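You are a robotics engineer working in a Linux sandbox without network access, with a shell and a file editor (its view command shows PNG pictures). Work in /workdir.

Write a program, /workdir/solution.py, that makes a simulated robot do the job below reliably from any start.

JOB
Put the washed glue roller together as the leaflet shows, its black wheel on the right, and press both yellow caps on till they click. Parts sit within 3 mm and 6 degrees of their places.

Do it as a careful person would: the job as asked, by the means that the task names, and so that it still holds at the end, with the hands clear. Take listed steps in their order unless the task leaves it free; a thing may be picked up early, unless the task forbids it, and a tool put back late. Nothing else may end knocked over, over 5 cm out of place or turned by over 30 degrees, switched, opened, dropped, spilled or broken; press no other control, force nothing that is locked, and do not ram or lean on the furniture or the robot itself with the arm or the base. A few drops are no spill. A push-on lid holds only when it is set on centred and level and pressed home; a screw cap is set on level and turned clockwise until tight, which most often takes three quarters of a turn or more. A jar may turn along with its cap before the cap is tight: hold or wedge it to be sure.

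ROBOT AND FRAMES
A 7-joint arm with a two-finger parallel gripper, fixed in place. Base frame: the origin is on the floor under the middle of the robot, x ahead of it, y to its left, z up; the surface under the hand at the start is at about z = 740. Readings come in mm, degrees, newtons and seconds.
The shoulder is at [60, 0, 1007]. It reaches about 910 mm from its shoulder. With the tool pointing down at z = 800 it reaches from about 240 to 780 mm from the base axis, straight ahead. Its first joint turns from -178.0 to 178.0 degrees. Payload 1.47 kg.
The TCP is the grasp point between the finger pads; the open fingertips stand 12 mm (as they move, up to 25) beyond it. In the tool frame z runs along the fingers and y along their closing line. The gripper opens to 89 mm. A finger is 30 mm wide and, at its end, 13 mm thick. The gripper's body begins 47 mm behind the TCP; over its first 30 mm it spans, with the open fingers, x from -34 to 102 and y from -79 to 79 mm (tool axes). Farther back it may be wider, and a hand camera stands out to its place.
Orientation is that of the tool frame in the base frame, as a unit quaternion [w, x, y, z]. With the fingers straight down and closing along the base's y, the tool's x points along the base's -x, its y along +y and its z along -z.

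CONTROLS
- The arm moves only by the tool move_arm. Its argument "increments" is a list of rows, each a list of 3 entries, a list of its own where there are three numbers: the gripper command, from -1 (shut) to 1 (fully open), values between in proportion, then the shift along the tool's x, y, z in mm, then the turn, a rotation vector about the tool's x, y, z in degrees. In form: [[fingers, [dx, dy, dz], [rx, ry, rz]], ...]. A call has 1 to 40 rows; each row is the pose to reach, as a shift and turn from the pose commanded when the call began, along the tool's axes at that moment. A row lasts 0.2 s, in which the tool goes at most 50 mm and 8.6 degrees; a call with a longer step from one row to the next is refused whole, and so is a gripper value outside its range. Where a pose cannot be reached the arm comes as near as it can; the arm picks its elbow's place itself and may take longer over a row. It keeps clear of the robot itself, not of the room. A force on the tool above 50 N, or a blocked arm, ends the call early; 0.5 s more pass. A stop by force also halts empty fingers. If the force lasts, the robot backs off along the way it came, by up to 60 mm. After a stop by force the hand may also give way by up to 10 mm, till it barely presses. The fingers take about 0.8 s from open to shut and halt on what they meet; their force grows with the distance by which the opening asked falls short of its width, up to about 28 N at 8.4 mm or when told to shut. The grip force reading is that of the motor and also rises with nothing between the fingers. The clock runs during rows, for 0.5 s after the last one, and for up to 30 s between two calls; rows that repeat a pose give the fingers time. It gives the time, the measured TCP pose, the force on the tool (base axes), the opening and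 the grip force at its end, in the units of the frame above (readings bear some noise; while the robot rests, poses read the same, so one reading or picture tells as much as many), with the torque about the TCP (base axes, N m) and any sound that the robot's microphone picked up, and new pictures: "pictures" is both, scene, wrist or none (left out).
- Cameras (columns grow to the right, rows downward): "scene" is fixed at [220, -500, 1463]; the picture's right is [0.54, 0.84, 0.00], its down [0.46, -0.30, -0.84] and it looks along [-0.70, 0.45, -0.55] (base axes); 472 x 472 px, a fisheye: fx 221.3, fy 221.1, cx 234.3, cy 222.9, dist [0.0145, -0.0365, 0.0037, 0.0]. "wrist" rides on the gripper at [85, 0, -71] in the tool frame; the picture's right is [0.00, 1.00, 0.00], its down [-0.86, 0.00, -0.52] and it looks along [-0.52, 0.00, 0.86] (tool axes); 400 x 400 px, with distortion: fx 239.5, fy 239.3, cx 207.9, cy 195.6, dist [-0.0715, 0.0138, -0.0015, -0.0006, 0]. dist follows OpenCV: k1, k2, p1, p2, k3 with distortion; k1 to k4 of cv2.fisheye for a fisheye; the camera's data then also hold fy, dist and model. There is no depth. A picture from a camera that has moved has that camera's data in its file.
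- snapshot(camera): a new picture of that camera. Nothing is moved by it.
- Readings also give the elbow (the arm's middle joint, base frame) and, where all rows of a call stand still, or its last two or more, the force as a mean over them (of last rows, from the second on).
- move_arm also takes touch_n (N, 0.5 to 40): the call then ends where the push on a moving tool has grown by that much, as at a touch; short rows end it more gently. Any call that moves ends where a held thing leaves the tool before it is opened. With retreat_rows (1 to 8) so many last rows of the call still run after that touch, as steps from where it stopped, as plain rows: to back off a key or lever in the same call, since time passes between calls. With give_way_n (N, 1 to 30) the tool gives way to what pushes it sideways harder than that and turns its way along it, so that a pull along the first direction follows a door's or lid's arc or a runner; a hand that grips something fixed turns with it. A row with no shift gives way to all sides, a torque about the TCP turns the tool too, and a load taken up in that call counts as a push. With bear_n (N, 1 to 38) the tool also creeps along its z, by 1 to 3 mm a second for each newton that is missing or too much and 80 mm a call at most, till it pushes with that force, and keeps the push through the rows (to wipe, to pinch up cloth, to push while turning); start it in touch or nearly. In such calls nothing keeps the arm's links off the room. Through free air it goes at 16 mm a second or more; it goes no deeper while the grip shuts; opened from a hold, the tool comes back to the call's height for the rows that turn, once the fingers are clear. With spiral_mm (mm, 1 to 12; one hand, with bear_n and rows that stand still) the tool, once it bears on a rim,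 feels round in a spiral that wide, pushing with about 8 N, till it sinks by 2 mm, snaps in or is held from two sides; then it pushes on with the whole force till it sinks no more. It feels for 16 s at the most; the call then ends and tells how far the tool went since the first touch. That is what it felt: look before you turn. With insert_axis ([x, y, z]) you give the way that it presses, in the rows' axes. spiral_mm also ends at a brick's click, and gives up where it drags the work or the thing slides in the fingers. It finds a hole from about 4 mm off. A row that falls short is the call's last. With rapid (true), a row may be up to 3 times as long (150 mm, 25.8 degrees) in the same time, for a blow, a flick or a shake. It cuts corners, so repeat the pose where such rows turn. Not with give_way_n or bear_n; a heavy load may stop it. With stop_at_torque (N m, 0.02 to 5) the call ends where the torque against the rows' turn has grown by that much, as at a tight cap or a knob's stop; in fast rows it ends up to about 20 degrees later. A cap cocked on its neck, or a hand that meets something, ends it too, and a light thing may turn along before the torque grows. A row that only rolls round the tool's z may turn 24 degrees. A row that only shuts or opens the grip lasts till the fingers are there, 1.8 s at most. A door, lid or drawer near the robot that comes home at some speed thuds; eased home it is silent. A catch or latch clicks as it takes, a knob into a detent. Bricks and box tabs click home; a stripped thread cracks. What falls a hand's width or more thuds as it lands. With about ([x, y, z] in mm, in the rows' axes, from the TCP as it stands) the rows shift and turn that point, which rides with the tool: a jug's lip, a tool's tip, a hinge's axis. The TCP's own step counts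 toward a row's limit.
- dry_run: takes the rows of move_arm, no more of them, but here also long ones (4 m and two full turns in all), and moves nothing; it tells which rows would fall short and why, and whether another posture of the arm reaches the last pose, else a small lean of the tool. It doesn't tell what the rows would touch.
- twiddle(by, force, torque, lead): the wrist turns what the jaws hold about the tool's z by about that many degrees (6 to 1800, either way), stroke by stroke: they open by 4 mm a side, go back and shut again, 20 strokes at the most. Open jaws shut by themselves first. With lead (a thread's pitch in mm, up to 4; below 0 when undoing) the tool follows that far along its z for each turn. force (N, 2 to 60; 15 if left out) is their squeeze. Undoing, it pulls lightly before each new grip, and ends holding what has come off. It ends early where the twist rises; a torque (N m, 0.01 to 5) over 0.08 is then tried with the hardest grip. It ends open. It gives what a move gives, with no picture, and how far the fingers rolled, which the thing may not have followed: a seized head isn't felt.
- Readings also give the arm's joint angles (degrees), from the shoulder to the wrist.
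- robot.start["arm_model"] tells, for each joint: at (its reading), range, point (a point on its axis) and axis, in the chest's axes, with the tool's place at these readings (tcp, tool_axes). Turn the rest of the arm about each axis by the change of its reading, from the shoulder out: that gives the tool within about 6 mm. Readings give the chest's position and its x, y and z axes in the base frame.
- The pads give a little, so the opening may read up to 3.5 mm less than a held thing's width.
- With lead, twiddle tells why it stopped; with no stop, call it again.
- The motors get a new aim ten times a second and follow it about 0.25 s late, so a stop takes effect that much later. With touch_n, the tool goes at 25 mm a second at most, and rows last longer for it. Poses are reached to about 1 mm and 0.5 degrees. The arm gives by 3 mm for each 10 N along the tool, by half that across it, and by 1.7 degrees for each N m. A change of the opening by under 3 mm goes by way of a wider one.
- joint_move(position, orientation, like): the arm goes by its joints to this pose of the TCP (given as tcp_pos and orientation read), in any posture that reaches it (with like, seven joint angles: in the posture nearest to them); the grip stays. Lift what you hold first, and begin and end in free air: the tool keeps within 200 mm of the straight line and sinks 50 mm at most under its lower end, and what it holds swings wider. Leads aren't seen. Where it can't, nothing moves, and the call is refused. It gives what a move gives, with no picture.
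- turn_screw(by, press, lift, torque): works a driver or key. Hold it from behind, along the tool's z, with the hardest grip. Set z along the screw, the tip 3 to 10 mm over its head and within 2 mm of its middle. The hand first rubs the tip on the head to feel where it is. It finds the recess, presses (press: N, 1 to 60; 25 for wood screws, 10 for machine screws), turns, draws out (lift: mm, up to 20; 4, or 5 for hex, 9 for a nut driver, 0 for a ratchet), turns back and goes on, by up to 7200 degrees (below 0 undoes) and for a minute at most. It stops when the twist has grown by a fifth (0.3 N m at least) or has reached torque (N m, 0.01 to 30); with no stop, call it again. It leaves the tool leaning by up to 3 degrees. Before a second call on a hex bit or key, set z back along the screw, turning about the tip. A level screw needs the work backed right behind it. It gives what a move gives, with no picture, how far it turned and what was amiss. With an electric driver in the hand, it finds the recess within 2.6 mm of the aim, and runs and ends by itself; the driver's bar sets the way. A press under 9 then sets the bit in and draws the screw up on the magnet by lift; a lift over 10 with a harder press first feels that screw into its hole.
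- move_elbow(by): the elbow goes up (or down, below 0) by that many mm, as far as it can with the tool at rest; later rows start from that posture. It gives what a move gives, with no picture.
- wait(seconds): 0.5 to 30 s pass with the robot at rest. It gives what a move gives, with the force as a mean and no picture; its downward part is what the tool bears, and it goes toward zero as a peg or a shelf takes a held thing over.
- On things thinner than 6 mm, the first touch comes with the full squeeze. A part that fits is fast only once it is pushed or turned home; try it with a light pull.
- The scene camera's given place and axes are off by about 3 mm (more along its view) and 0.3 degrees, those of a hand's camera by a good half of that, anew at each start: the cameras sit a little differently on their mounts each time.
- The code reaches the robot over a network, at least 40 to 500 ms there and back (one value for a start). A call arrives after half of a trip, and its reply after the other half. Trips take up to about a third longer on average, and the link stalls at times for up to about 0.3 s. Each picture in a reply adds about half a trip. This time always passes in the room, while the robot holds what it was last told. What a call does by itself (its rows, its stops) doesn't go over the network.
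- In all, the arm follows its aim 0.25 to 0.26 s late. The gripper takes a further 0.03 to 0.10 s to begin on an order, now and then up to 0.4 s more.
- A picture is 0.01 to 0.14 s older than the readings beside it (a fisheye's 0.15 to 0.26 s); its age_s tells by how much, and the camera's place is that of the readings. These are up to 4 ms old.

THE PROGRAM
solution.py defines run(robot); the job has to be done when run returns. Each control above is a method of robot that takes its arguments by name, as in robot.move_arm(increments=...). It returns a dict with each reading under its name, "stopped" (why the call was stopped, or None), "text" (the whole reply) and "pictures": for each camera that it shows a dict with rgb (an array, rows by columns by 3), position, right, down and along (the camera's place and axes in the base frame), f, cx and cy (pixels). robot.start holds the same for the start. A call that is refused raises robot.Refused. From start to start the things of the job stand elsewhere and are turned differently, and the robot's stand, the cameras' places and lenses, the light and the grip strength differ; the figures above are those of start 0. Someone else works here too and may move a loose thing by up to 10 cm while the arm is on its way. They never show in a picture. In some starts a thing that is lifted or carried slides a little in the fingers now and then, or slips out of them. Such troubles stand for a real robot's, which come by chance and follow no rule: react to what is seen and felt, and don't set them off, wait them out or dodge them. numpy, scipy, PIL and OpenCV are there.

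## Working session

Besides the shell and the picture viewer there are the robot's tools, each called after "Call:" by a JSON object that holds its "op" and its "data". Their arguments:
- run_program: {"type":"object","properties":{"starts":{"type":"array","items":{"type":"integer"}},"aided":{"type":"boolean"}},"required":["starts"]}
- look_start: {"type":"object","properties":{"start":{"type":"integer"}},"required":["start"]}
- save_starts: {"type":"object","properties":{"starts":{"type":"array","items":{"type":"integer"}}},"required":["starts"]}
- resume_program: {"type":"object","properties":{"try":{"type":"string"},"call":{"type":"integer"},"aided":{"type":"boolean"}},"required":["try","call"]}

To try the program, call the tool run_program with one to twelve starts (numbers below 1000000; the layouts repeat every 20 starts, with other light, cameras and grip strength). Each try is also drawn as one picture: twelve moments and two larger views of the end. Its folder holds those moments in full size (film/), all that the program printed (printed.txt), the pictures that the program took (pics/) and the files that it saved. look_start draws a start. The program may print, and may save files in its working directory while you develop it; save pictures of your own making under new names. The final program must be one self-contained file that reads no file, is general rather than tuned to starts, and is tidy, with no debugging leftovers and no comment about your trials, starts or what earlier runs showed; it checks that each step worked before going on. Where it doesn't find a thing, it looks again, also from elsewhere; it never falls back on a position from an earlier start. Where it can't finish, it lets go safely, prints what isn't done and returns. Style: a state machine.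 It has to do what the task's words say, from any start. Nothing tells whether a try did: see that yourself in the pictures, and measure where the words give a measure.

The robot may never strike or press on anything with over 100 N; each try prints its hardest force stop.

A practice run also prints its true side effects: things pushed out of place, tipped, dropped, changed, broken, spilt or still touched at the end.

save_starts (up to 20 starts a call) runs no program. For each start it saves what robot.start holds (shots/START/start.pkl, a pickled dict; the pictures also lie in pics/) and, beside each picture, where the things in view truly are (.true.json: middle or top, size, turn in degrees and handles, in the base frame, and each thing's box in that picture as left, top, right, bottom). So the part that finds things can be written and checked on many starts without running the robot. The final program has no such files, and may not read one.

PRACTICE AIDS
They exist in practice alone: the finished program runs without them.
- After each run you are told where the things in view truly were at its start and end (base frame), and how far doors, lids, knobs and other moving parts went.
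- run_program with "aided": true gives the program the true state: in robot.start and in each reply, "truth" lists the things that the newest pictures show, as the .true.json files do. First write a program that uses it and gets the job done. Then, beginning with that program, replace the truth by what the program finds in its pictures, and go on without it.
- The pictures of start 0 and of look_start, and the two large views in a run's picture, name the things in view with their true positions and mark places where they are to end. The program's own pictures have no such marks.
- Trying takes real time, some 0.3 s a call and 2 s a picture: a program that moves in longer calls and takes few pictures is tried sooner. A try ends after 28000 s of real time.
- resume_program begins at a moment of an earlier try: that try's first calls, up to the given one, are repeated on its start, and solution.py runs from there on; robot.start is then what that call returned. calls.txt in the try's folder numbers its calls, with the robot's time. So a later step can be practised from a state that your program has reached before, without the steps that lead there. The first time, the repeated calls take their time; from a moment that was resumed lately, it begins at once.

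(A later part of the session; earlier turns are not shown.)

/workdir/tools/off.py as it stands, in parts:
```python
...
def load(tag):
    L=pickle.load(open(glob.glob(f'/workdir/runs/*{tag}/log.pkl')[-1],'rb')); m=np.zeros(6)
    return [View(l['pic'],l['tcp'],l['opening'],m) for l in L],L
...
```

```bash
cd /workdir && cat src/10_geometry.py src/50_arm.py src/45_plan.py; cat tools/dev.py tools/none.py tools/ev.sh tools/lg.sh
```

```text
"""Assemble the glue roller: trough, wiper, brass roller, rubber roller, two caps, shelf.

Every part is found by fitting its known outline to wrist-camera pictures, gripped where the
hand is clear of all that is known, aimed by sight against the frame and seated by feel.
Lengths are in mm, angles in degrees, forces in N; poses are 4 x 4 matrices in the base frame.
"""
import collections
import functools
import itertools
import re

import cv2
import numpy as np
from scipy.linalg import block_diag
from scipy.spatial.transform import Rotation

TABLE = 740.0
SHOULDER = np.array([60.0, 0.0, 1007.0])
X, Y, Z = np.eye(3)


# ---------------------------------------------------------------- poses

def pose(position=(0, 0, 0), axes=None):
    result = np.eye(4)
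    result[:3, 3] = position
    if axes is not None:
        result[:3, :3] = axes
    return result


def shift(x=0.0, y=0.0, z=0.0):
    return pose((x, y, z))


def turn(x=0.0, y=0.0, z=0.0):
    return pose(axes=Rotation.from_rotvec([x, y, z], degrees=True).as_matrix())


def twist(six):
    """The pose of a shift (first three) and a rotation vector (last three)."""
    return shift(*six[:3]) @ turn(*six[3:])


def untwist(p):
    return np.r_[p[:3, 3], Rotation.from_matrix(p[:3, :3]).as_rotvec(degrees=True)]


def inverse(p):
    return pose(-p[:3, :3].T @ p[:3, 3], p[:3, :3].T)


def apply(p, points):
    return np.asarray(points, float) @ p[:3, :3].T + p[:3, 3]


def blend(a, b, share):
    return a @ twist(share * untwist(inverse(a) @ b))


def norm(v):
    return np.linalg.norm(v, axis=-1)


def unit(v):
    return v / np.maximum(norm(v), 1e-9)[..., None]


def wrap(angle):
    return (angle + 180.0) % 360.0 - 180.0


def heading(v):
    return float(np.degrees(np.arctan2(v[1], v[0])))


def direction(angle):
    return np.array([np.cos(np.radians(angle)), np.sin(np.radians(angle)), 0.0])


def azimuth(position):
    return heading(np.asarray(position) - SHOULDER)


def hand(position, yaw, lean=(0, 0, 0)):
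    """The tool pointing down with its x at the heading yaw, then leant by a rotation vector."""
    return shift(*position) @ turn(*lean) @ turn(z=yaw) @ turn(x=180)


def yaw_and_lean(tool):
    along = tool[:3, 2]
    axis = np.cross(-Z, along)
    lean = unit(axis) * np.degrees(np.arctan2(norm(axis), -along[2]))
    return heading((turn(*-lean) @ tool)[:3, 0]), lean




# ---------------------------------------------------------------- moving

HEADROOM = 135.0        # over the table, for whatever the arm swings across it


def polar(tool):
    """Azimuth, radius, height, roll and lean of the tool, as seen from the shoulder."""
    angle = azimuth(tool[:3, 3])
    roll, lean = yaw_and_lean(turn(z=-angle) @ tool)
    return np.r_[angle, norm((tool[:3, 3] - SHOULDER)[:2]), tool[2, 3], roll, lean[:2]]


def from_polar(p):
    return shift(*SHOULDER[:2]) @ turn(z=p[0]) @ hand((p[1], 0, p[2]), p[3], (*p[4:], 0))


def way(start, goal, step=40.0, last_joint=0.0):
    """Poses a row apart that swing round the shoulder, the wrist rolling the way it has room for."""
    a, b = polar(start), polar(goal)
    roll = wrap(b[3] - a[3])
    a[3] = b[3] - roll if abs(roll) < 20 else wrap(a[3] + last_joint) - last_joint
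    rough = [from_polar(p) for p in np.linspace(a, b, 7)]
    moves = np.array([untwist(inverse(p) @ q) for p, q in zip(rough, rough[1:])])
    count = 1 + int(6 * max(norm(moves[:, :3]).max() / step, norm(moves[:, 3:]).max() / 7.5))
    return [from_polar(p) for p in np.linspace(a, b, count + 1)[1:]]


def raised(tool, height, pull=0.0):
    """The tool at that height or more, pulled toward the shoulder and kept within easy reach."""
    p = polar(tool)
    p[1:3] = max(p[1] - pull, min(p[1], 330)), max(p[2], height)
    for _ in range(30):
        span = norm(wrist_of(from_polar(p))[0])
        p[1] += 8 * (int(span < 235) - int(span > 630))
    return from_polar(p)


def route(start, goal, opening, things, load=None):
    """The stops of the lowest way up, across and down that has room; None if there is none."""
    points = np.vstack([hand_points(round(opening))[0]] + ([] if load is None else [load]))
    floor = TABLE + HEADROOM - min((points @ tool[2, :3]).min() for tool in (start, goal))
    best = (0.0, None)
    for higher, pull in sorted(itertools.product((0, 60, 130, 190), (0, 50, 120)), key=sum):
        up, over = (raised(tool, floor + higher, pull) for tool in (start, goal))
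        room = room_for(way(up, over, 25.0), opening, things, 20.0, load)
        if room > best[0]:
            legs = way(start, up, 20.0)[1:] + way(over, goal, 20.0)[:-1]
            room = min(room, max(1, 5 * room_for(legs, opening, things, 4.0, load)))
        if room > best[0]:
            best = (room, [up, over, goal])
        if room >= 20:
            break
    return best[1]


class Arm:
    """The robot. Each move is worked out from the measured pose, so errors do not add up."""

    def __init__(self, robot):
        self.robot, self.reading = robot, robot.start
        self.grip = 1.0
        self.mount = np.zeros(6)
        self.latched = False    # whether the last that was heard of a catch was its taking

    @property
    def tool(self):
        w, x, y, z = self.reading["orientation"]
        return pose(self.reading["tcp_pos"], Rotation.from_quat([x, y, z, w]).as_matrix())

    @property
    def opening(self):
        return self.reading["gripper_width"]

    def follow(self, start, poses, **options):
        """Go through the poses, one to a row. Returns why the arm stopped early, or None."""
        while poses:
            batch, poses = poses[:20], poses[20:]
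            steps = [untwist(inverse(start) @ p) for p in batch]
            rows = [[self.grip, step[:3].tolist(), step[3:].tolist()] for step in steps]
            self.reading = self.robot.move_arm(increments=rows, **options)
            for sound in re.findall("snap|click|pop", str(self.reading.get("heard"))):
                self.latched = sound != "pop"
            if self.reading["stopped"] or "out of reach" in self.reading["text"]:
                return self.reading["stopped"] or "out of reach"
            start = batch[-1]
        return None

    def go(self, goal, step=40.0, start=None, **options):
        start = self.tool if start is None else start
        return self.follow(start, way(start, goal, step, self.reading["joint angles"][6]) + [goal], **options)

    def stay(self, rows, **options):
        return self.follow(self.tool, [self.tool] * rows, **options)

    def open_to(self, opening):
        self.grip = float(np.clip(opening / 44.5 - 1, -1, 1))
        self.stay(3)

    def look(self, load=None):
        picture = self.robot.snapshot(camera="wrist")["pictures"]["wrist"]
        return View(picture, self.tool[:3, 3], self.opening, self.mount, load)


# ---------------------------------------------------------------- planning

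UPPER_ARM, FOREARM, FOREARM_DROOP, WRIST_OFFSET, HAND_LENGTH = 297.7, 351.2, 12.75, 76.0, 247.0
LET_GO = 5.0        # how much wider than a part the fingers open to leave it
TILTS = (0, 6, -6, 12, -12, 18, -18, 24, -24, 30, -30, 37, -37, 45, -45, 53, -53, 60, -60)

# A grasp as planned: the tool's pose, the part's pose in the hand, where it is to go, how far above
# that it is let go, how wide its faces are apart, and how much wider the fingers open on the way in.
Plan = collections.namedtuple("Plan", "tool hold goal drop width spare cost")
NO_PLAN = Plan(None, None, None, 0, 0, 0, np.inf)


def lean_of(tool):
    return float(np.degrees(np.arccos(np.clip(-tool[2, 2], -1, 1))))


def wrist_of(tool):
    """The wrist's place from the shoulder with the elbow up, and how far the hand is bent down there."""
    along = tool[:3, 2]
    flange = tool[:3, 3] - HAND_LENGTH * along - SHOULDER
    outward = unit(flange * (1, 1, 0))
    forearm, bend = outward, 90.0
    for _ in range(3):
        wrist = flange - np.sign(bend) * WRIST_OFFSET * unit(forearm - (forearm @ along) * along)
        span = norm(wrist)
        inner = np.arccos(np.clip((FOREARM ** 2 + span ** 2 - UPPER_ARM ** 2) / (2 * FOREARM * span), -1, 1))
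        pitch = np.arcsin(wrist[2] / span) - inner - np.radians(FOREARM_DROOP)
        forearm = np.cos(pitch) * outward + np.sin(pitch) * Z
        bend = np.degrees(pitch - np.arctan2(along[2], along @ outward))
    return wrist, bend


def strain(tool):
    """How awkward a pose is for the arm; infinite where it is out of reach."""
    wrist, bend = wrist_of(tool)
    roll = abs(wrap(yaw_and_lean(tool)[0] - azimuth(tool[:3, 3])))
    if norm(wrist[:2]) < 130 or not 225 < norm(wrist) < 640 or roll > 160:
        return np.inf
    return max(0, (roll - 100) / 40) ** 2 + max(0, (norm(wrist) - 605) / 25) ** 2 + min(max(0, (15 - bend) / 10), 4)


@functools.cache
def hand_points(opening):
    """Points on the fingers, on the front of the hand and on the rest of it."""
    shape = gripper_shape(opening)
    fine, medium, coarse = shape.skin(3.0), shape.skin(6.0), shape.skin(12.0)
    return fine[fine[:, 2] > -17], medium[(medium[:, 2] <= -17) & (medium[:, 2] > -78)], coarse[coarse[:, 2] <= -78]


def room_for(tools, opening, things, limit=5.0, load=None):
    """The least clearance, up to a limit, of the hand and its load at these poses; below 0 also in the table."""
    least = limit
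    clouds = [(points, points.mean(0), norm(points - points.mean(0)).max())
              for points in (*hand_points(round(opening)), load) if points is not None]
    for tool, (points, middle, radius) in itertools.product(tools, clouds):
        least = min(least, 20 * ((points @ tool[2, :3]).min() + tool[2, 3] - TABLE))
        for thing in things:
            relative = inverse(thing.pose) @ tool
            low, high = thing.shape.bounds
            centre = apply(relative, middle)
            if least > 0 and norm(centre - np.clip(centre, low, high)) < radius + limit:
                least = min(least, thing.shape.clearance(apply(relative, points), limit))
        if least <= 0:
            break
    return least


def closings(part, rough):
    """The lines along which the fingers may close on a part, each with its grip and the hand's tilts about it.

    A rough grip takes a cap aslant, which serves only to move it.
    """
    for grip in part.shape.grips:
        closing = part.pose[:3, grip.axis]
        yield closing, grip, TILTS
        for roll in (12, -12, 22, -22) if part.shape.rolls else ():
            yield (part.pose @ turn(x=roll))[:3, grip.axis], grip._replace(cost=grip.cost + 2), TILTS[:5]
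        for swivel in (9, -9, 18, -18, 35, -35) if rough and part.shape is CAP else ():
            aslant = apply(turn(z=swivel), closing)
            width = np.ptp(apply(part.pose, part.shape.shell) @ aslant)
            yield aslant, grip._replace(width=width, sinks=(4, 7), cost=8 - grip.cost + abs(swivel) / 4), TILTS


def grasps(part, rough):
    """All ways to set the fingers on a part as it lies: the tool's pose, the width and a cost."""
    across, back = np.meshgrid(np.linspace(-15, 15, 31), np.linspace(-30, 0, 31))
    for closing, grip, tilts in closings(part, rough):
        if abs(closing[2]) > 0.65:
            continue
        down = unit(closing[2] * closing - Z)
        for tilt, (j, sink) in itertools.product(tilts, enumerate(grip.sinks)):
            cosine, sine, _ = direction(tilt)
            depth = back * cosine - across * sine
            touching = depth > depth.max() - sink - grip.rise
            offset = (-(across * cosine + back * sine)[touching].mean(), 0, sink - depth.max())
            for sign, (i, anchor) in itertools.product((1, -1), enumerate(grip.anchors)):
                upright = pose(apply(part.pose, anchor), np.c_[sign * np.cross(closing, down), sign * closing, down])
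                tool = upright @ shift(*offset) @ turn(y=tilt) @ shift(z=-reach_of_tips(grip.width))
                yield tool, grip.width, grip.cost + 0.3 * i + 0.5 * j + 2 * (part.shape.rolls and sink < 5)


def way_in(tool, width, part, things):
    """What it costs the hand to get to a grasp and lift off, the spare opening that it takes, and how far
    it keeps to one side, for the closing fingers to push the part over."""
    best = (np.inf, 0, 0)
    if room_for([tool], width, things) < -2.5 or room_for([tool], width + 6, [part]) <= 1:
        return best
    for aside, spares in ((0, (20, 14, 9)), (3.5, (9,)), (-3.5, (9,))):
        at = tool @ shift(y=aside)
        least = room_for([shift(z=up) @ at for up in (0, 15, 40)], width, things) if best[0] > 2 else 0
        for spare in spares if least > 1 else ():
            room = min(least, room_for([at @ shift(z=-back) for back in (0, 8, 20, 45)], min(width + spare, 89), things))
            if room > 1:
                best = min(best, (0.08 * (20 - spare) + 0.5 * max(0, 4 - room) + 0.3 * abs(aside), spare, aside))
            if room >= min(least, 4):
                break
    return best


def way_out(tool, width, things, drops):
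    """What it costs the hand to let go at that pose and leave, and the drop that it takes."""
    best = (np.inf, 0)
    for drop in sorted(drops, reverse=True):
        at = shift(z=drop) @ tool
        room = room_for([at @ shift(z=-back) for back in (0, 15)], width + LET_GO, things, 3.0)
        if room < 0.3:
            break
        best = min(best, (0.12 * drop + 0.4 * (3 - room), drop))
    if best[0] < np.inf and room_for([shift(z=best[1] + up) @ tool for up in (10, 25, 50)], width + LET_GO, things) < 0.3:
        return np.inf, 0
    return best


def plan_move(part, goals, things, drops, shunned, rough=False):
    """The best grasp that takes a part to one of the goals, each a pose with a cost.

    Where there is none, the plan's cost is infinite.
    """
    options = []
    for tool, width, cost in grasps(part, rough):
        cost += (lean_of(tool) / 25) ** 2 + strain(tool) + strain(tool @ shift(z=-70))
        cost += sum(4 for other in shunned if norm(untwist(inverse(other) @ tool)) < 20)
        hold = inverse(part.pose) @ tool
        for goal, extra in goals if cost < np.inf else ():
            lean = lean_of(goal @ hold)
            if lean < 62:
                options.append((cost + extra + (lean / 16) ** 2, tool, width, goal, goal @ hold))
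    best, entries, patience = NO_PLAN, {}, 150
    for cost, tool, width, goal, end in sorted(options, key=lambda option: option[0]):
        patience -= best is not NO_PLAN
        if cost > best.cost or not patience:
            break
        if id(tool) not in entries:
            entries[id(tool)] = way_in(tool, width, part, things)
        entry, spare, aside = entries[id(tool)]
        if cost + entry < best.cost:
            cost += strain(end) + strain(shift(z=100) @ end) / 2
        if cost + entry < best.cost:
            leaving, drop = way_out(end, width, things, drops)
            if cost + entry + leaving < best.cost:
                best = Plan(tool @ shift(y=aside), inverse(tool) @ part.pose, goal, drop, width, spare, cost + entry + leaving)
    return best


def bottom_of(shape, at):
    return apply(at, shape.shell)[:, 2].min()


def likenesses(shape, at):
    """The poses in which a shape looks the same as at that one."""
    rolls = range(-40, 41, 10) if shape.rolls else (0,)
    return [at @ twin @ turn(x=roll) for twin in shape.twins for roll in rolls]


def levelled(shape, at):
    """The same pose, a roller being rolled so that its y lies level."""
    if not shape.rolls or abs(at[2, 0]) > 0.95:
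        return at
    y = unit(np.cross(Z, at[:3, 0]))
    return pose(at[:3, 3], np.c_[at[:3, 0], y, np.cross(at[:3, 0], y)])


def viewpoint(target, yaw, distance, slant):
    """The tool pose whose camera looks at the target, so far off the vertical, from the heading yaw."""
    tool = hand((0, 0, 0), yaw) @ turn(y=31.2 - slant)
    camera = tool @ CAMERA_IN_TOOL
    return shift(*(target - distance * camera[:3, 2] - camera[:3, 3])) @ tool


def viewpoints(target, distance, count, things, blinds, taken=()):
    """Clear tool poses that show the target past the blinds from different sides."""
    ring = target + np.array([15 * direction(angle) + 8 * Z for angle in range(0, 360, 60)])
    options = []
    for roll, slant, farther in itertools.product(range(-135, 136, 30), (31, 16, 0, -15), (0, 50, 110)):
        tool = viewpoint(target, azimuth(target) + roll, distance + farther, slant)
        cost = strain(tool) + (31 - slant) / 30 + farther / 50 + abs(roll) / 200
        if cost < np.inf:
            eye = (tool @ CAMERA_IN_TOOL)[:3, 3]
            hidden = np.any([np.zeros(len(ring))] + [blind.hides(eye, ring, 1.0) for blind in blinds], 0)
            options.append((cost + 6 * hidden.mean(), unit(target - eye), tool))
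    chosen, sights = [], [unit(target - view.camera[:3, 3]) for view in taken]
    while options and len(chosen) < count:
        options.sort(key=lambda o: o[0] + 6 * sum(max(0, 0.75 - norm(o[1] - sight)) for sight in sights))
        _, sight, tool = options.pop(0)
        if room_for([tool], 89, things, 20.0) > 15:
            chosen.append(tool)
            sights.append(sight)
    return sorted(chosen, key=lambda tool: wrap(yaw_and_lean(tool)[0] - azimuth(target)))


# ---- development helpers
import pickle,time,sys
np.set_printoptions(precision=2,suppress=True,linewidth=170)
LOG=[]; INSEARCH=False; OUT=None; JOB=None
def say(*a):
    global OUT
    OUT=OUT or open('log.txt','w'); print(*a,file=OUT,flush=True)
SHAPES={'roller frame':(FRAME,shift(0,14,-53)),'glue trough':(TROUGH,shift()),'glue wiper':(WIPER,shift()),'brass roller':(BRASS,shift(x=-9)),'rubber roller':(RUBBER,shift()),'feed shelf':(SHELF,shift()),'bearing cap':(CAP,shift())}
def truths(tr,name):
    return [Thing(SHAPES[name][0],shift(*t['centre'])@turn(z=t['yaw'])@SHAPES[name][1]) for t in tr if t['name']==name]
def _look(self,load=None):
    r=self.robot.snapshot(camera='wrist'); v=View(r['pictures']['wrist'],self.tool[:3,3],self.opening,self.mount,load); v.id=len(LOG)
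    LOG.append(dict(pic=v.data,tcp=self.tool[:3,3].copy(),opening=self.opening,mount=self.mount.copy(),t=self.reading['t'],truth=r.get('truth'),fits=[],hold=JOB and JOB.hold,
        things=[(t.shape.colour,t.pose) for t in JOB.things()] if JOB and JOB.frame else []))
    say(f'  look #{v.id}'); return v
Arm.look=_look
_follow=Arm.follow
def _f(self,start,poses,**o):
    t0=self.tool; s=_follow(self,start,poses,**o); r=self.reading
    if o or s or len(poses)==3 and np.allclose(start,poses[-1]) or 'heard' in r:
        say(f"   mv t={r['t']} {({k:v for k,v in o.items() if k!='insert_axis'})} asked={(poses[-1]-start)[:3,3].round(1)} went={(self.tool-t0)[:3,3].round(1)} F={r['wrist_force']} w={r['gripper_width']}"+(f" lift={JOB.lift():.1f}" if JOB and JOB.hold is not None else ''),r.get('heard',''),(s or '')[:90].replace('the force on the tool changed by as much as was asked','TOUCH'))
    return s
Arm.follow=_f
_refit=refit
def refit(thing,views,others,slack=None,quiet=False,**k):
    c=_refit(thing,views,others,slack,**k)
    if not quiet and not INSEARCH:
        say(f"    fit {c.shape.colour} {[v.id for v in views]} moved={np.r_[c.position-thing.position,untwist(inverse(thing.pose)@c.pose)[3:]].round(1)} sup={c.support:.2f}/{c.seen} cr={c.credit:.2f} cl={c.clarity:.2f}")
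        for v in views: LOG[v.id]['fits'].append((c.shape.colour,c.pose,v.jitter.copy()))
    return c
def desc(c): return f"{c.position.round(1)} up={c.pose[2,:3].round(2)} sup={c.support:.2f} cr={c.credit:.2f} cl={c.clarity:.2f}" if c else 'None'
def _ws(f):
    def g(shape,views,*a,**k):
        global INSEARCH
        t0=time.process_time(); INSEARCH=True; c=f(shape,views,*a,**k); INSEARCH=False
        say(f"    {f.__name__} {shape.colour} -> "+desc(c),f'{time.process_time()-t0:.0f}s')
        if c:
            for v in views: LOG[v.id]['fits'].append((c.shape.colour,c.pose,v.jitter.copy()))
        return c
    return g
search=_ws(search); search_askew=_ws(search_askew)
NAME={'grey':'glue trough','blue':'glue wiper','brass':'brass roller','black':'rubber roller','yellow':'bearing cap','beech':'feed shelf'}
_insp=Assembly.inspect
def _i(self,guess,others):
    global INSEARCH
    INSEARCH=True; c=_insp(self,guess,others); INSEARCH=False
    for l in LOG[-2:]: l['fits'].append((c.shape.colour,c.pose,np.zeros(6)))
    tr=[t for l in LOG[-2:] for t in l['truth'] or [] if t['name']==NAME[c.shape.colour]]
    t=min(tr,key=lambda t:norm(c.position-t['centre']),default=None)
    say(f"    inspect #{len(LOG)-1} {desc(c)} TRUE",t and (t['centre'],t['tilt'])); return c
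Assembly.inspect=_i
_misfit=misfit
def misfit(shape,at,goal):
    m=_misfit(shape,at,goal); say(f'    misfit {m[0]:.1f} mm {m[1]:.1f} deg',(at-goal)[:3,3].round(1)); return m
_in_hand=Assembly.in_hand
def _ih(self,view,others):
    global INSEARCH
    h=self.plan.hold; INSEARCH=True
    try: r=_in_hand(self,view,others)
    except Trouble: say(f'    hand #{view.id} SWUNG',untwist(self.hold@inverse(h)).round(1)); raise
    finally: INSEARCH=False
    say(f'    hand #{view.id}','SLID'*(h is not self.plan.hold),untwist(inverse(h)@self.hold).round(1),f'sup={r.support:.2f} cl={r.clarity:.2f}'); LOG[view.id]['fits'].append((r.shape.colour,r.pose,view.jitter.copy()))
    return r
Assembly.in_hand=_ih
def _wrap(name):
    f=getattr(Assembly,name)
    def g(self):
        say(f"== {name} [{self.step.name}] t={self.arm.reading['t']} cpu={time.process_time():.0f}")
        try: r=f(self)
        except Exception as e: say('!! ',repr(e)); raise
        if name=='choose_grasp' and self.step in self.loose:
            p=self.plan; say(f"    plan w={p.width}+{p.spare} lean={lean_of(p.tool):.0f}/{lean_of(p.goal@inverse(p.hold)):.0f} drop={p.drop} cost={p.cost:.1f} staging={self.staging} at={p.tool[:3,3].round()} goalup={p.goal[2,:3].round(1)}")
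        if name=='calibrate': say('    mount',self.arm.mount,untwist(self.frame.pose),self.frame.support)
        return r
    setattr(Assembly,name,g)
for _n in 'survey calibrate take_stock locate choose_grasp pick set_down carry insert press check recover give_up withdraw put_aside find_frame hunt'.split():
    if hasattr(Assembly,_n): _wrap(_n)
def save(): pickle.dump(LOG,open('log.pkl','wb'))
def run(robot):
    global JOB
    JOB=Assembly(robot)
    try: JOB.run()
    finally: save()

#!/bin/bash
# ev.sh RUNTAG : events only
for d in /workdir/runs/*$1; do echo "# $(basename $d) $(grep '^== ' $d/log.txt | tail -1 | cut -d']' -f2)"; awk '/^== /{st=$0; sub(/ t=.*/,"",st); sub(/== /,"",st)} /^!!/{print " !! " st ": " substr($0,5); on=1} /^== hunt/{on=1} /^== check/{on=0} /DROP/{print} on&&/inspect|search|plan w/{print}' $d/log.txt | sed -e 's/  */ /g' -e 's/\[ /[/g' -e 's/ \]/]/g' -e 's/Trouble//' -e 's/\.0\([],]\)/\1/g' | cut -c1-150; done
#!/bin/bash
# lg.sh RUNTAG FROM_REGEX [nlines] [occurrence]
f=$(ls -d /workdir/runs/*$1 | tail -1)/log.txt
awk -v pat="$2" -v occ="${4:-1}" '$0~pat{c++} c>=occ{print}' $f | grep -v "look #" | grep -v "asked=\[0. 0. 0.\] went.*F=.*w=[0-9.]* *$" | sed -e 's/; the command.*//' -e 's/stopped in row [0-9]*: //' -e 's/it sank and bears.*/SANK/' -e "s/'//g" -e 's/  */ /g' -e 's/\[ /[/g' -e 's/ \]/]/g' | cut -c1-170 | head -${3:-40}
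```

```bash
cd /workdir && ls runs/026_start66; tail -30 runs/026_start66/printed.txt | cut -c1-250
```

```text
calls.txt
film
film.png
log.pkl
log.txt
pics
printed.txt
solution.py
trough: it is not where it was
The glue roller is put together.
```

```bash
cd /workdir && awk '/== insert \[left cap\]/{on=1} on{print} /== locate \[shelf\]/{exit}' runs/026_start66/log.txt | cut -c1-260; grep -n "" runs/026_start66/calls.txt | sed -n '1,3p'
```

```text
== insert [left cap] t=527.8 cpu=154
  look #75
    hand #75  [-0.  -0.1  0.7  0.5 -0.  -0. ] sup=1.00 cl=0.53
    fit red [75] moved=[-0.6  1.6  0.7 -0.   0.  -0.2] sup=0.88/201 cr=0.72 cl=0.50
   mv t=530.5 {'touch_n': 8} asked=[ -0.5   1.4 -16.2] went=[  0.7   1.8 -16.7] F=[-0.7, -0.3, 0.1] w=19.5 lift=10.6  
  look #76
    hand #76  [-0.  -0.2  0.3  0.5 -0.  -0. ] sup=0.90 cl=0.42
    fit red [76] moved=[-1.2  0.5  0.3  0.   0.  -0.2] sup=0.90/163 cr=0.77 cl=0.53
   mv t=532.7 {'touch_n': 8} asked=[-1.  -1.5  1.8] went=[-0.4 -1.5  2.6] F=[-0.3, -0.1, -0.2] w=19.5 lift=12.8  
  look #77
    hand #77  [-0.  -0.2  0.   0.4 -0.  -0. ] sup=0.90 cl=0.40
    fit red [77] moved=[-1.   0.2  0.7  0.   0.  -0.2] sup=0.90/181 cr=0.76 cl=0.53
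   mv t=536.5 {'touch_n': 3} asked=[  0.   0. -12.] went=[ -0.4   0.5 -11.3] F=[-0.5, -0.6, -0.5] w=19.5 lift=1.2  
   mv t=538.5 {'bear_n': 20} asked=[0. 0. 0.] went=[ 1.3 -1.5 -4.3] F=[-5.1, -1.8, 18.2] w=19.5 lift=-3.1  
   mv t=541.0 {} asked=[0. 0. 0.] went=[-0.5 -0.6  0.8] F=[0.1, -0.7, 0.2] w=24.9  
   mv t=542.6 {'give_way_n': 3, 'touch_n': 20} asked=[-0.   0.  14.2] went=[ 0.   0.1 13.3] F=[0.7, -0.5, -0.4] w=24.9  
== press [left cap] t=542.6 cpu=156
   mv t=544.2 {} asked=[0. 0. 0.] went=[ 0.   0.1 -0.1] F=[-0.1, -0.4, -0.1] w=0.0  
   mv t=550.2 {'touch_n': 4} asked=[-1.2  2.2 -4.9] went=[-1.8  1.9 -4.3] F=[1.0, 0.3, -0.8] w=0.0  
   mv t=552.4 {'touch_n': 4} asked=[  0.   0. -18.] went=[ -0.1   1.6 -12.5] F=[-0.3, -0.5, 1.3] w=0.0 snap stopped in row 7: TOUCH; the commanded pos
   mv t=554.4 {'bear_n': 30} asked=[0. 0. 0.] went=[ 0.3 -0.1 -0.2] F=[-12.8, -2.1, 30.1] w=0.0  
   mv t=556.6 {'give_way_n': 3, 'touch_n': 20} asked=[ 0. -0. 25.] went=[-3.9 -2.5 13.5] F=[0.8, 0.6, -0.1] w=0.0  
== check [left cap] t=556.6 cpu=157
   mv t=558.9 {} asked=[0. 0. 0.] went=[ 0.   0.1 -0.1] F=[0.2, 0.3, -0.1] w=88.4  
  look #78
  look #79
    fit red [78, 79] moved=[-0.4  0.4  0.1  0.   0.  -0.2] sup=0.87/856 cr=0.81 cl=0.48
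    fit yellow [78, 79] moved=[0.5 0.5 1.5 2.  0.  1.4] sup=0.95/234 cr=0.76 cl=0.63
    misfit 1.8 mm 2.2 deg [0.6 0.5 1.6]
== locate [shelf] t=564.8 cpu=159
1:1 1.3 s move_arm
2:2 2.7 s move_arm
3:3 7.4 s move_arm
```

```bash
cd /workdir && cat > tools/t40.py <<'E'
import pickle,sys,glob
for d in sorted(glob.glob('runs/'+sys.argv[1]+'*')):
    try: L=pickle.load(open(d+'/log.pkl','rb'))
    except Exception as e: continue
    for l in L[-1:]:
        print(d,[(t['centre'],t.get('tilt')) for t in l['truth'] or [] if t['name']=='bearing cap'],[(t['centre']) for t in l['truth'] or [] if t['name']=='roller frame'])
E
python3 tools/t40.py 026; python3 - <<'E'
import pickle
L=pickle.load(open('/workdir/runs/026_start66/log.pkl','rb'))
for i in (77,78,79,len(L)-1):
    print(i,[t for t in L[i]['truth'] if t['name'] in('bearing cap',)])
E
```

```text
runs/026_start60 [([264.0, 390.0, 849.0], 0), ([237.0, 532.0, 849.0], 0)] [[237.0, 458.0, 793.0]]
runs/026_start61 [([442.0, 27.0, 849.0], 0), ([416.0, 169.0, 849.0], 0)] [[416.0, 96.0, 793.0]]
runs/026_start62 [([285.0, 378.0, 849.0], 0), ([412.0, 447.0, 849.0], 0)] [[355.0, 400.0, 793.0]]
runs/026_start63 [([289.0, 407.0, 849.0], 0), ([410.0, 329.0, 849.0], 0)] [[357.0, 379.0, 793.0]]
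runs/026_start64 [([432.0, 140.0, 849.0], 0), ([450.0, -3.0, 849.0], 0)] [[428.0, 67.0, 793.0]]
runs/026_start65 [([411.0, 44.0, 849.0], 0), ([393.0, -99.0, 849.0], 0)] [[389.0, -26.0, 793.0]]
runs/026_start66 [([451.0, 139.0, 850.0], 0), ([595.0, 133.0, 849.0], 0)] [[522.0, 122.0, 793.0]]
runs/026_start67 [([376.0, 385.0, 849.0], 0), ([252.0, 458.0, 849.0], 0)] [[307.0, 409.0, 793.0]]
runs/026_start68 [([228.0, 460.0, 849.0], 0), ([343.0, 373.0, 849.0], 0)] [[278.0, 406.0, 793.0]]
runs/026_start69 [([404.0, 439.0, 849.0], 0), ([267.0, 480.0, 849.0], 0)] [[332.0, 447.0, 793.0]]
runs/026_start70 [([213.0, 338.0, 849.0], 0), ([347.0, 285.0, 849.0], 0)] [[285.0, 324.0, 793.0]]
runs/026_start72 [([504.0, 47.0, 849.0], 0), ([385.0, 128.0, 849.0], 0)] [[437.0, 77.0, 793.0]]
77 [{'name': 'bearing cap', 'centre': [450.0, 140.0, 865.0], 'size': [20.0, 28.0, 20.0], 'yaw': -2.0, 'tilt': 8, 'foot_top_z': [854.0, 877.0]}, {'name': 'bearing cap', 'centre': [595.0, 133.0, 849.0], 'size': [20.0, 28.0, 20.0], 'yaw': 177.0, 'tilt': 0, 'foot_top_z': [839.0, 859.0]}]
78 [{'name': 'bearing cap', 'centre': [451.0, 139.0, 850.0], 'size': [20.0, 28.0, 20.0], 'yaw': -1.0, 'tilt': 0, 'foot_top_z': [840.0, 860.0]}, {'name': 'bearing cap', 'centre': [595.0, 133.0, 849.0], 'size': [20.0, 28.0, 20.0], 'yaw': 177.0, 'tilt': 0, 'foot_top_z': [839.0, 859.0]}]
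79 [{'name': 'bearing cap', 'centre': [451.0, 139.0, 850.0], 'size': [20.0, 28.0, 20.0], 'yaw': -1.0, 'tilt': 0, 'foot_top_z': [840.0, 860.0]}, {'name': 'bearing cap', 'centre': [595.0, 133.0, 849.0], 'size': [20.0, 28.0, 20.0], 'yaw': 177.0, 'tilt': 0, 'foot_top_z': [839.0, 859.0]}]
91 [{'name': 'bearing cap', 'centre': [451.0, 139.0, 850.0], 'size': [20.0, 28.0, 20.0], 'yaw': -1.0, 'tilt': 0, 'foot_top_z': [840.0, 860.0]}, {'name': 'bearing cap', 'centre': [595.0, 133.0, 849.0], 'size': [20.0, 28.0, 20.0], 'yaw': 177.0, 'tilt': 0, 'foot_top_z': [839.0, 859.0]}]
```

```bash
cd /workdir && for d in runs/026_start*; do echo "# $d"; awk '/== insert \[(left|right) cap\]/{on=1} /== check/{on=0} on&&(/bear_n/||/snap|click|pop/||/== press/){print}' $d/log.txt | sed -e 's/asked=.*went/went/' -e 's/stopped in.*//' | cut -c1-150; done
```

```text
# runs/026_start60
   mv t=381.8 {'bear_n': 20} went=[-1.6  0.5 -1.8] F=[-6.3, -7.5, 19.7] w=19.7 lift=-0.4 snap 
   mv t=441.6 {'bear_n': 20} went=[ 0.  -0.2 -0.3] F=[-2.6, -10.3, 20.6] w=19.9 lift=1.5 snap 
# runs/026_start61
   mv t=555.9 {'bear_n': 20} went=[-0.5 -1.1 -3.4] F=[-10.7, -1.6, 20.1] w=19.2 lift=-1.0 snap 
   mv t=615.2 {'bear_n': 20} went=[ 0.   0.4 -0.5] F=[-9.5, -5.0, 19.6] w=19.5 lift=0.1 snap 
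# runs/026_start62
   mv t=414.5 {'bear_n': 20} went=[ 0.6 -1.4 -3.3] F=[-4.9, -11.4, 20.7] w=19.8 lift=-1.7 snap 
   mv t=471.9 {'bear_n': 20} went=[ 1.2 -1.2 -1.2] F=[-4.0, -8.8, 19.7] w=19.5 lift=-0.9 snap 
# runs/026_start63
   mv t=400.1 {'bear_n': 20, 'spiral_mm': 2.5} went=[-0.2  1.7 -8.1] F=[-0.5, 0.5, 0.5] w=19.6 lift=-0.1 snap 
   mv t=457.3 {'bear_n': 20} went=[ 0.7 -0.8 -1.3] F=[-4.9, -5.2, 19.0] w=19.4 lift=0.3 snap 
# runs/026_start64
   mv t=433.5 {'bear_n': 20} went=[-0.1  1.  -1. ] F=[-10.8, 0.8, 19.1] w=19.8 lift=-1.0 snap 
   mv t=483.9 {'bear_n': 20} went=[-0.3 -0.4 -1.6] F=[-8.7, -2.7, 20.1] w=19.9 lift=-1.1 snap 
# runs/026_start65
   mv t=399.5 {'bear_n': 20} went=[-1.  -1.  -1.6] F=[-8.5, 1.9, 19.6] w=19.3 lift=-1.3 snap 
   mv t=458.8 {'bear_n': 20} went=[-1.2  0.9 -0.3] F=[-10.1, -1.7, 20.4] w=19.5 lift=0.9 snap 
# runs/026_start66
   mv t=474.4 {'bear_n': 20} went=[-0.4  0.8 -0.8] F=[-10.6, -2.0, 20.1] w=19.7 lift=1.3 snap 
   mv t=538.5 {'bear_n': 20} went=[ 1.3 -1.5 -4.3] F=[-5.1, -1.8, 18.2] w=19.5 lift=-3.1  
== press [left cap] t=542.6 cpu=156
   mv t=552.4 {'touch_n': 4} went=[ -0.1   1.6 -12.5] F=[-0.3, -0.5, 1.3] w=0.0 snap 
   mv t=554.4 {'bear_n': 30} went=[ 0.3 -0.1 -0.2] F=[-12.8, -2.1, 30.1] w=0.0  
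# runs/026_start67
   mv t=393.6 {'bear_n': 20} went=[-0.3  0.5  0.7] F=[-5.1, -7.8, 19.1] w=19.6 lift=0.6 snap 
   mv t=451.5 {'bear_n': 20} went=[-1.  -0.5 -2.5] F=[-3.0, -9.4, 20.2] w=19.7 lift=-1.1 snap 
# runs/026_start68
   mv t=425.2 {'bear_n': 20} went=[-0.2 -0.3 -1.8] F=[-5.2, -6.7, 20.2] w=19.9 lift=0.6 snap 
   mv t=491.9 {'bear_n': 20} went=[-0.3 -0.7 -1.2] F=[-3.8, -10.2, 20.3] w=19.6 lift=-0.8 snap 
# runs/026_start69
   mv t=406.4 {'bear_n': 20} went=[0.6 0.2 0.2] F=[-5.4, -8.4, 18.9] w=19.7 lift=0.4 snap 
   mv t=471.0 {'bear_n': 20, 'spiral_mm': 2.5} went=[ 0.8  1.5 -3.6] F=[-1.1, -4.0, 3.0] w=19.5 lift=1.6 snap 
# runs/026_start70
   mv t=388.2 {'bear_n': 20} went=[ 1.5 -0.3 -4.7] F=[0.4, -2.8, 20.5] w=19.6 lift=-0.3 snap 
   mv t=440.7 {'bear_n': 20} went=[ 0.2 -0.2 -0.3] F=[-7.0, -3.6, 18.9] w=19.4 lift=0.4 snap 
# runs/026_start72
   mv t=435.5 {'bear_n': 20} went=[ 1.3  0.6 -3.1] F=[-8.8, 2.6, 19.5] w=19.7 lift=-2.2 snap 
   mv t=490.1 {'bear_n': 20} went=[ 1.  -0.3 -1.5] F=[-7.3, -6.0, 17.5] w=19.6 lift=-1.5 snap 
```

```bash
cd /workdir && cat > tools/t41.py <<'E'
import pickle,sys,glob,numpy as np
for d in sorted(glob.glob('runs/0[12]*')):
    try: L=pickle.load(open(d+'/log.pkl','rb')); txt=open(d+'/printed.txt').read()
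    except Exception as e: continue
    if 'put together' not in txt: continue
    l=L[-1]
    tr=l['truth'] or []
    f=[t for t in tr if t['name']=='roller frame']
    if not f: continue
    f=f[0]; a=np.radians(f['yaw']); R=np.array([[np.cos(a),np.sin(a)],[-np.sin(a),np.cos(a)]])
    out=[]
    for t in tr:
        if t['name']=='bearing cap':
            p=R@(np.array(t['centre'][:2])-f['centre'][:2])
            out.append(f"({abs(p[0])-72:+.0f},{p[1]-14:+.0f},{t['centre'][2]-849:+.0f} y{(t['yaw']-f['yaw']+90)%180-90:+.0f} t{t['tilt']})")
    n=sum('== press' in x for x in open(d+'/log.txt'))
    print(d[5:],*out,'press'*n)
E
python3 tools/t41.py | awk '{printf "%s; ", $0} NR%2==0{print ""}'
```

```text
018_start4 (-0,-1,+0 y+0 t0) (+0,-1,+0 y+0 t0) ; 018_start5 (+0,-1,+0 y-1 t0) (-0,-1,+0 y+0 t0) ; 
018_start7 (-0,+1,+0 y+0 t0) (+0,-0,+0 y+0 t0) ; 018_start9 (+0,-1,+0 y+1 t0) (+0,-0,+0 y+0 t0) ; 
019_start0 (-0,-0,+0 y+0 t0) (+1,+0,+0 y+0 t0) ; 019_start1 (-1,-0,+0 y+0 t0) (+1,-1,+0 y+0 t0) ; 
019_start10 (+0,-0,+0 y+1 t0) (+0,-1,+0 y+0 t0) ; 019_start11 (+0,+0,+0 y+0 t0) (-0,-1,+0 y+0 t0) ; 
019_start14 (-0,-1,+0 y+0 t0) (-0,-1,+0 y+0 t0) ; 021_start43 (+0,-0,+0 y-1 t0) (-0,-1,+0 y+0 t0) ; 
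021_start48 (+0,-1,+0 y+0 t0) (-0,-1,+0 y+0 t0) ; 021_start52 (-0,-1,+0 y-1 t0) (+0,-1,+0 y-1 t0) ; 
021_start53 (-0,-1,+0 y+1 t0) (+1,+0,+0 y+0 t0) ; 021_start55 (-1,+0,+0 y-1 t0) (+1,-0,+0 y+0 t0) press; 
021_start56 (-0,-1,+0 y+0 t0) (-1,+0,+0 y-1 t0) press; 021_start57 (+1,-2,+0 y+0 t0) (-0,-0,+0 y+1 t0) ; 
021_start58 (-0,-1,+0 y+0 t0) (+0,+0,+0 y-1 t0) ; 021_start59 (-0,+0,+0 y-1 t0) (+0,-1,+0 y+0 t0) ; 
022_start20 (-0,-0,+0 y-1 t0) (+1,+0,+0 y-1 t0) ; 022_start24 (-0,-1,+0 y+1 t0) (+0,-1,+0 y+0 t0) ; 
022_start25 (-0,-1,+0 y+0 t0) (+0,-1,+1 y-1 t0) ; 022_start26 (+1,-0,+0 y+0 t0) (-0,+1,+0 y+0 t0) ; 
022_start27 (-0,+1,+0 y+0 t0) (+0,-0,+0 y+0 t0) ; 022_start29 (-1,-1,+0 y+0 t0) (+0,-0,+0 y+0 t0) ; 
023_start30 (+0,-1,+0 y-1 t0) (-0,+0,+0 y-1 t0) press; 023_start33 (+1,+0,+0 y+0 t0) (-0,-1,+0 y+0 t0) ; 
023_start34 (-0,-1,+0 y+0 t0) (-0,-1,+0 y+0 t0) ; 023_start35 (+1,-0,+0 y+0 t0) (-1,+0,+0 y+0 t0) ; 
023_start36 (-0,+0,+0 y+0 t0) (-0,-1,+0 y+0 t0) ; 023_start37 (+1,-2,+0 y+0 t0) (-0,-0,+0 y+1 t0) ; 
023_start38 (+0,-1,+0 y+0 t0) (+0,+0,+0 y+0 t0) ; 024_start31 (-54,+185,-95 y-3 t90) (+0,+0,+0 y+0 t0) ; 
024_start51 (+0,+0,+0 y+0 t0) (-19,+114,-99 y+12 t0) ; 024_start71 (+0,+0,+0 y-2 t0) (-19,+114,-99 y+12 t0) ; 
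024_start91 (+152,+206,-99 y+19 t0) (+0,+0,+0 y+0 t0) ; 025_start11 (+0,+0,+0 y+0 t0) (-0,-1,+0 y+0 t0) ; 
025_start111 (+0,+0,+0 y+0 t0) (-0,-1,+0 y+0 t0) ; 025_start31 (+0,+0,+0 y+0 t0) (-0,-1,+0 y+0 t0) ; 
025_start51 (+0,+0,+0 y+0 t0) (-0,-1,+0 y+0 t0) ; 025_start71 (+0,+0,+0 y+0 t0) (-0,-1,+0 y+0 t0) ; 
026_start60 (-0,-0,+0 y+0 t0) (+1,+0,+0 y-1 t0) ; 026_start61 (+0,-0,+0 y+0 t0) (-0,-1,+0 y+0 t0) ; 
026_start62 (-0,+1,+0 y+0 t0) (+1,-1,+0 y+0 t0) ; 026_start63 (+0,-0,+0 y+0 t0) (-0,-1,+0 y+0 t0) ; 
026_start64 (-0,-1,+0 y+0 t0) (+0,-1,+0 y+0 t0) ; 026_start65 (+0,-1,+0 y+0 t0) (-0,-1,+0 y+0 t0) ; 
026_start66 (-0,+1,+1 y+1 t0) (+1,-0,+0 y-1 t0) press; 026_start67 (-0,+1,+0 y+0 t0) (+0,-0,+0 y+1 t0) ; 
026_start68 (+0,-1,+0 y+0 t0) (-0,-1,+0 y+0 t0) ; 026_start69 (-1,-1,+0 y+0 t0) (-0,-1,+0 y+0 t0) ; 
026_start70 (+0,-1,+0 y+0 t0) (-0,+0,+0 y-1 t0) ; 026_start72 (+0,-1,+0 y-1 t0) (-0,-1,+0 y-1 t0) ; 
```

```bash
cd /workdir && tools/lg.sh 026_start72 "== insert .rubber" 50
```

```text
== insert [rubber roller] t=331.2 cpu=77
 hand #50 [-0.6 0.1 0.1 -0. -0. 0.2] sup=0.74 cl=0.34
 fit red [50] moved=[0.4 0.4 -0.1 -0. 0. -0.1] sup=0.84/334 cr=0.78 cl=0.43
 mv t=333.9 {touch_n: 8} asked=[-0.3 0.9 -22.6] went=[-1. 1.2 -21.8] F=[-0.1, -0.2, -1.9] w=23.6 lift=26.1 
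 hand #51 [-0.2 0.2 1. -0. -0.2 0.1] sup=0.75 cl=0.37
 fit red [51] moved=[0. -0.5 0.1 -0. 0. -0.] sup=0.84/309 cr=0.78 cl=0.42
 mv t=336.2 {touch_n: 8} asked=[-0.9 -0.5 -1.7] went=[-0.9 -0.9 -2.2] F=[0.6, 0.1, -0.4] w=23.6 lift=25.2 
 hand #52 [-0.2 0.2 0.9 -0. 0. 0.1] sup=0.75 cl=0.37
 fit red [52] moved=[-0.2 -0.9 -0.4 0. -0. 0.1] sup=0.85/302 cr=0.79 cl=0.45
 mv t=339.1 {touch_n: 3} asked=[0. 0. -12.] went=[0.9 -0.8 -3.3] F=[2.0, -1.1, -1.1] w=23.6 lift=21.9 TOUCH
 mv t=340.3 {touch_n: 8} asked=[-0.9 0.8 3.3] went=[-1.4 1.5 3.9] F=[0.0, 0.0, -1.6] w=23.6 lift=25.7 
 mv t=342.2 {touch_n: 5, give_way_n: 2} asked=[0. 0. -12.] went=[0.2 0.1 -3.1] F=[0.5, 0.2, -1.7] w=23.6 lift=23.1 TOUCH
 mv t=343.4 {touch_n: 8} asked=[1. 0.3 2.5] went=[0.1 2.4 1.7] F=[-0.1, 0.3, -1.6] w=23.6 lift=24.3 
 mv t=344.9 {touch_n: 5, give_way_n: 2} asked=[0. 0. -12.] went=[1.9 -0.7 -1.3] F=[0.5, 0.1, -0.8] w=23.6 lift=23.4 TOUCH
 mv t=346.1 {touch_n: 8} asked=[-2.4 -3.6 2.1] went=[-2.5 -4.9 1.6] F=[-1.0, 0.5, -1.5] w=23.6 lift=24.6 
 mv t=348.0 {touch_n: 5, give_way_n: 2} asked=[0. 0. -12.] went=[0.3 1.1 -4.4] F=[2.0, 0.3, -0.6] w=23.6 lift=20.0 TOUCH
 mv t=349.3 {touch_n: 8} asked=[2.7 -0.2 4.9] went=[2.3 -0.9 4.3] F=[0.7, 0.2, -2.1] w=23.6 lift=24.6 
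 mv t=350.8 {touch_n: 5, give_way_n: 2} asked=[0. 0. -12.] went=[0.2 1.4 -1.4] F=[-0.1, 0.4, -1.6] w=23.6 lift=23.2 TOUCH
 mv t=352.2 {touch_n: 8} asked=[-4.2 2.3 2.] went=[-3. 0.7 3.2] F=[-0.8, -0.2, -0.5] w=23.6 lift=26.4 
 mv t=354.1 {touch_n: 5, give_way_n: 2} asked=[0. 0. -12.] went=[-0.7 1.2 -4.3] F=[0.1, -0.5, -1.3] w=23.6 lift=22.4 TOUCH
!! Trouble(it did not go in)
== recover [rubber roller] t=354.1 cpu=79
 mv t=356.3 {give_way_n: 3, touch_n: 20} asked=[0. 0. 27.7] went=[0. -1. 27.2] F=[-0.4, -0.7, -2.0] w=23.6 lift=49.5 
== carry [rubber roller] t=356.3 cpu=79
== insert [rubber roller] t=358.6 cpu=79
 hand #53 [-1.4 0.2 0.8 -0. -0.7 0.1] sup=0.79 cl=0.38
 fit red [53] moved=[-0.1 -0.4 0.8 -0. 0. -0.] sup=0.83/344 cr=0.77 cl=0.45
 mv t=361.6 {touch_n: 8} asked=[1.1 -0.3 -24.3] went=[2.2 0.8 -24.1] F=[0.3, 0.0, -1.7] w=23.6 lift=26.4 
 hand #54 [-0.2 0.2 0.9 -0. -0.2 0.1] sup=0.73 cl=0.36
 fit red [54] moved=[-0.2 0. -0.4 0. 0. -0.1] sup=0.85/307 cr=0.78 cl=0.43
 mv t=363.8 {touch_n: 8} asked=[-2.2 0.2 0.] went=[-0.5 0.5 -0.2] F=[-0.2, 0.0, -0.4] w=23.6 lift=26.0 
 hand #55 [-0.1 0.2 1.1 -0. -0.2 0.1] sup=0.71 cl=0.37
 fit red [55] moved=[-0. -0.5 0.4 -0. 0. 0.] sup=0.84/307 cr=0.77 cl=0.45
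 mv t=365.9 {touch_n: 8} asked=[-1.1 -0.1 0.1] went=[-1.4 -1.7 0.1] F=[0.0, 0.5, -0.7] w=23.6 lift=26.2 
 hand #56 [-0.3 0.2 1. -0. -0.1 0.1] sup=0.70 cl=0.36
 fit red [56] moved=[-0.1 -0.7 -0. -0. -0. 0.1] sup=0.85/292 cr=0.78 cl=0.46
 mv t=368.7 {touch_n: 3} asked=[0. 0. -12.] went=[-0.9 0. -3.6] F=[0.9, 0.0, 0.1] w=23.6 lift=22.6 TOUCH
 mv t=369.8 {touch_n: 8} asked=[0.9 0. 3.6] went=[1.8 0.6 3.2] F=[0.1, 0.7, -1.2] w=23.6 lift=25.7 
 mv t=372.6 {touch_n: 5, give_way_n: 2} asked=[0. 0. -12.] went=[-0.3 -0.6 -11.6] F=[1.0, -0.4, -1.0] w=23.6 lift=14.1 
 mv t=374.7 {touch_n: 6, give_way_n: 2} asked=[0. 0. -16.1] went=[0.4 2. -13.1] F=[-0.3, -0.5, -0.1] w=23.6 lift=1.0 TOUCH
 mv t=379.4 {give_way_n: 3, touch_n: 20} asked=[0. 0. 45.5] went=[-1.1 -0.7 45.5] F=[0.0, -0.9, -0.6] w=28.7 
== check [rubber roller] t=379.4 cpu=82
 fit red [57, 58] moved=[-0.2 -0.2 0.2 -0. 0. -0.1] sup=0.86/1139 cr=0.83 cl=0.49
 fit black [57, 58] moved=[-1.2 0.5 -1.4 -0. -0.4 0.4] sup=0.85/344 cr=0.82 cl=0.48
 misfit 1.6 mm 0.8 deg [-1. 0.7 -1.1]
== locate [right cap] t=387.6 cpu=84
 inspect #60 [688.4 288.2 749.8] up=[-0. -0. 1.] sup=0.94 cr=0.84 cl=0.58 TRUE ([688.0, 289.0, 750.0], 0)
== choose_grasp [right cap] t=401.5 cpu=86
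 misfit 319.5 mm 41.7 deg [184.7 241.2 -99.2]
 plan w=20+20 lean=6/6 drop=0 cost=0.2 staging=False at=[687. 288. 772.] goalup=[-0. -0. 1.]
```

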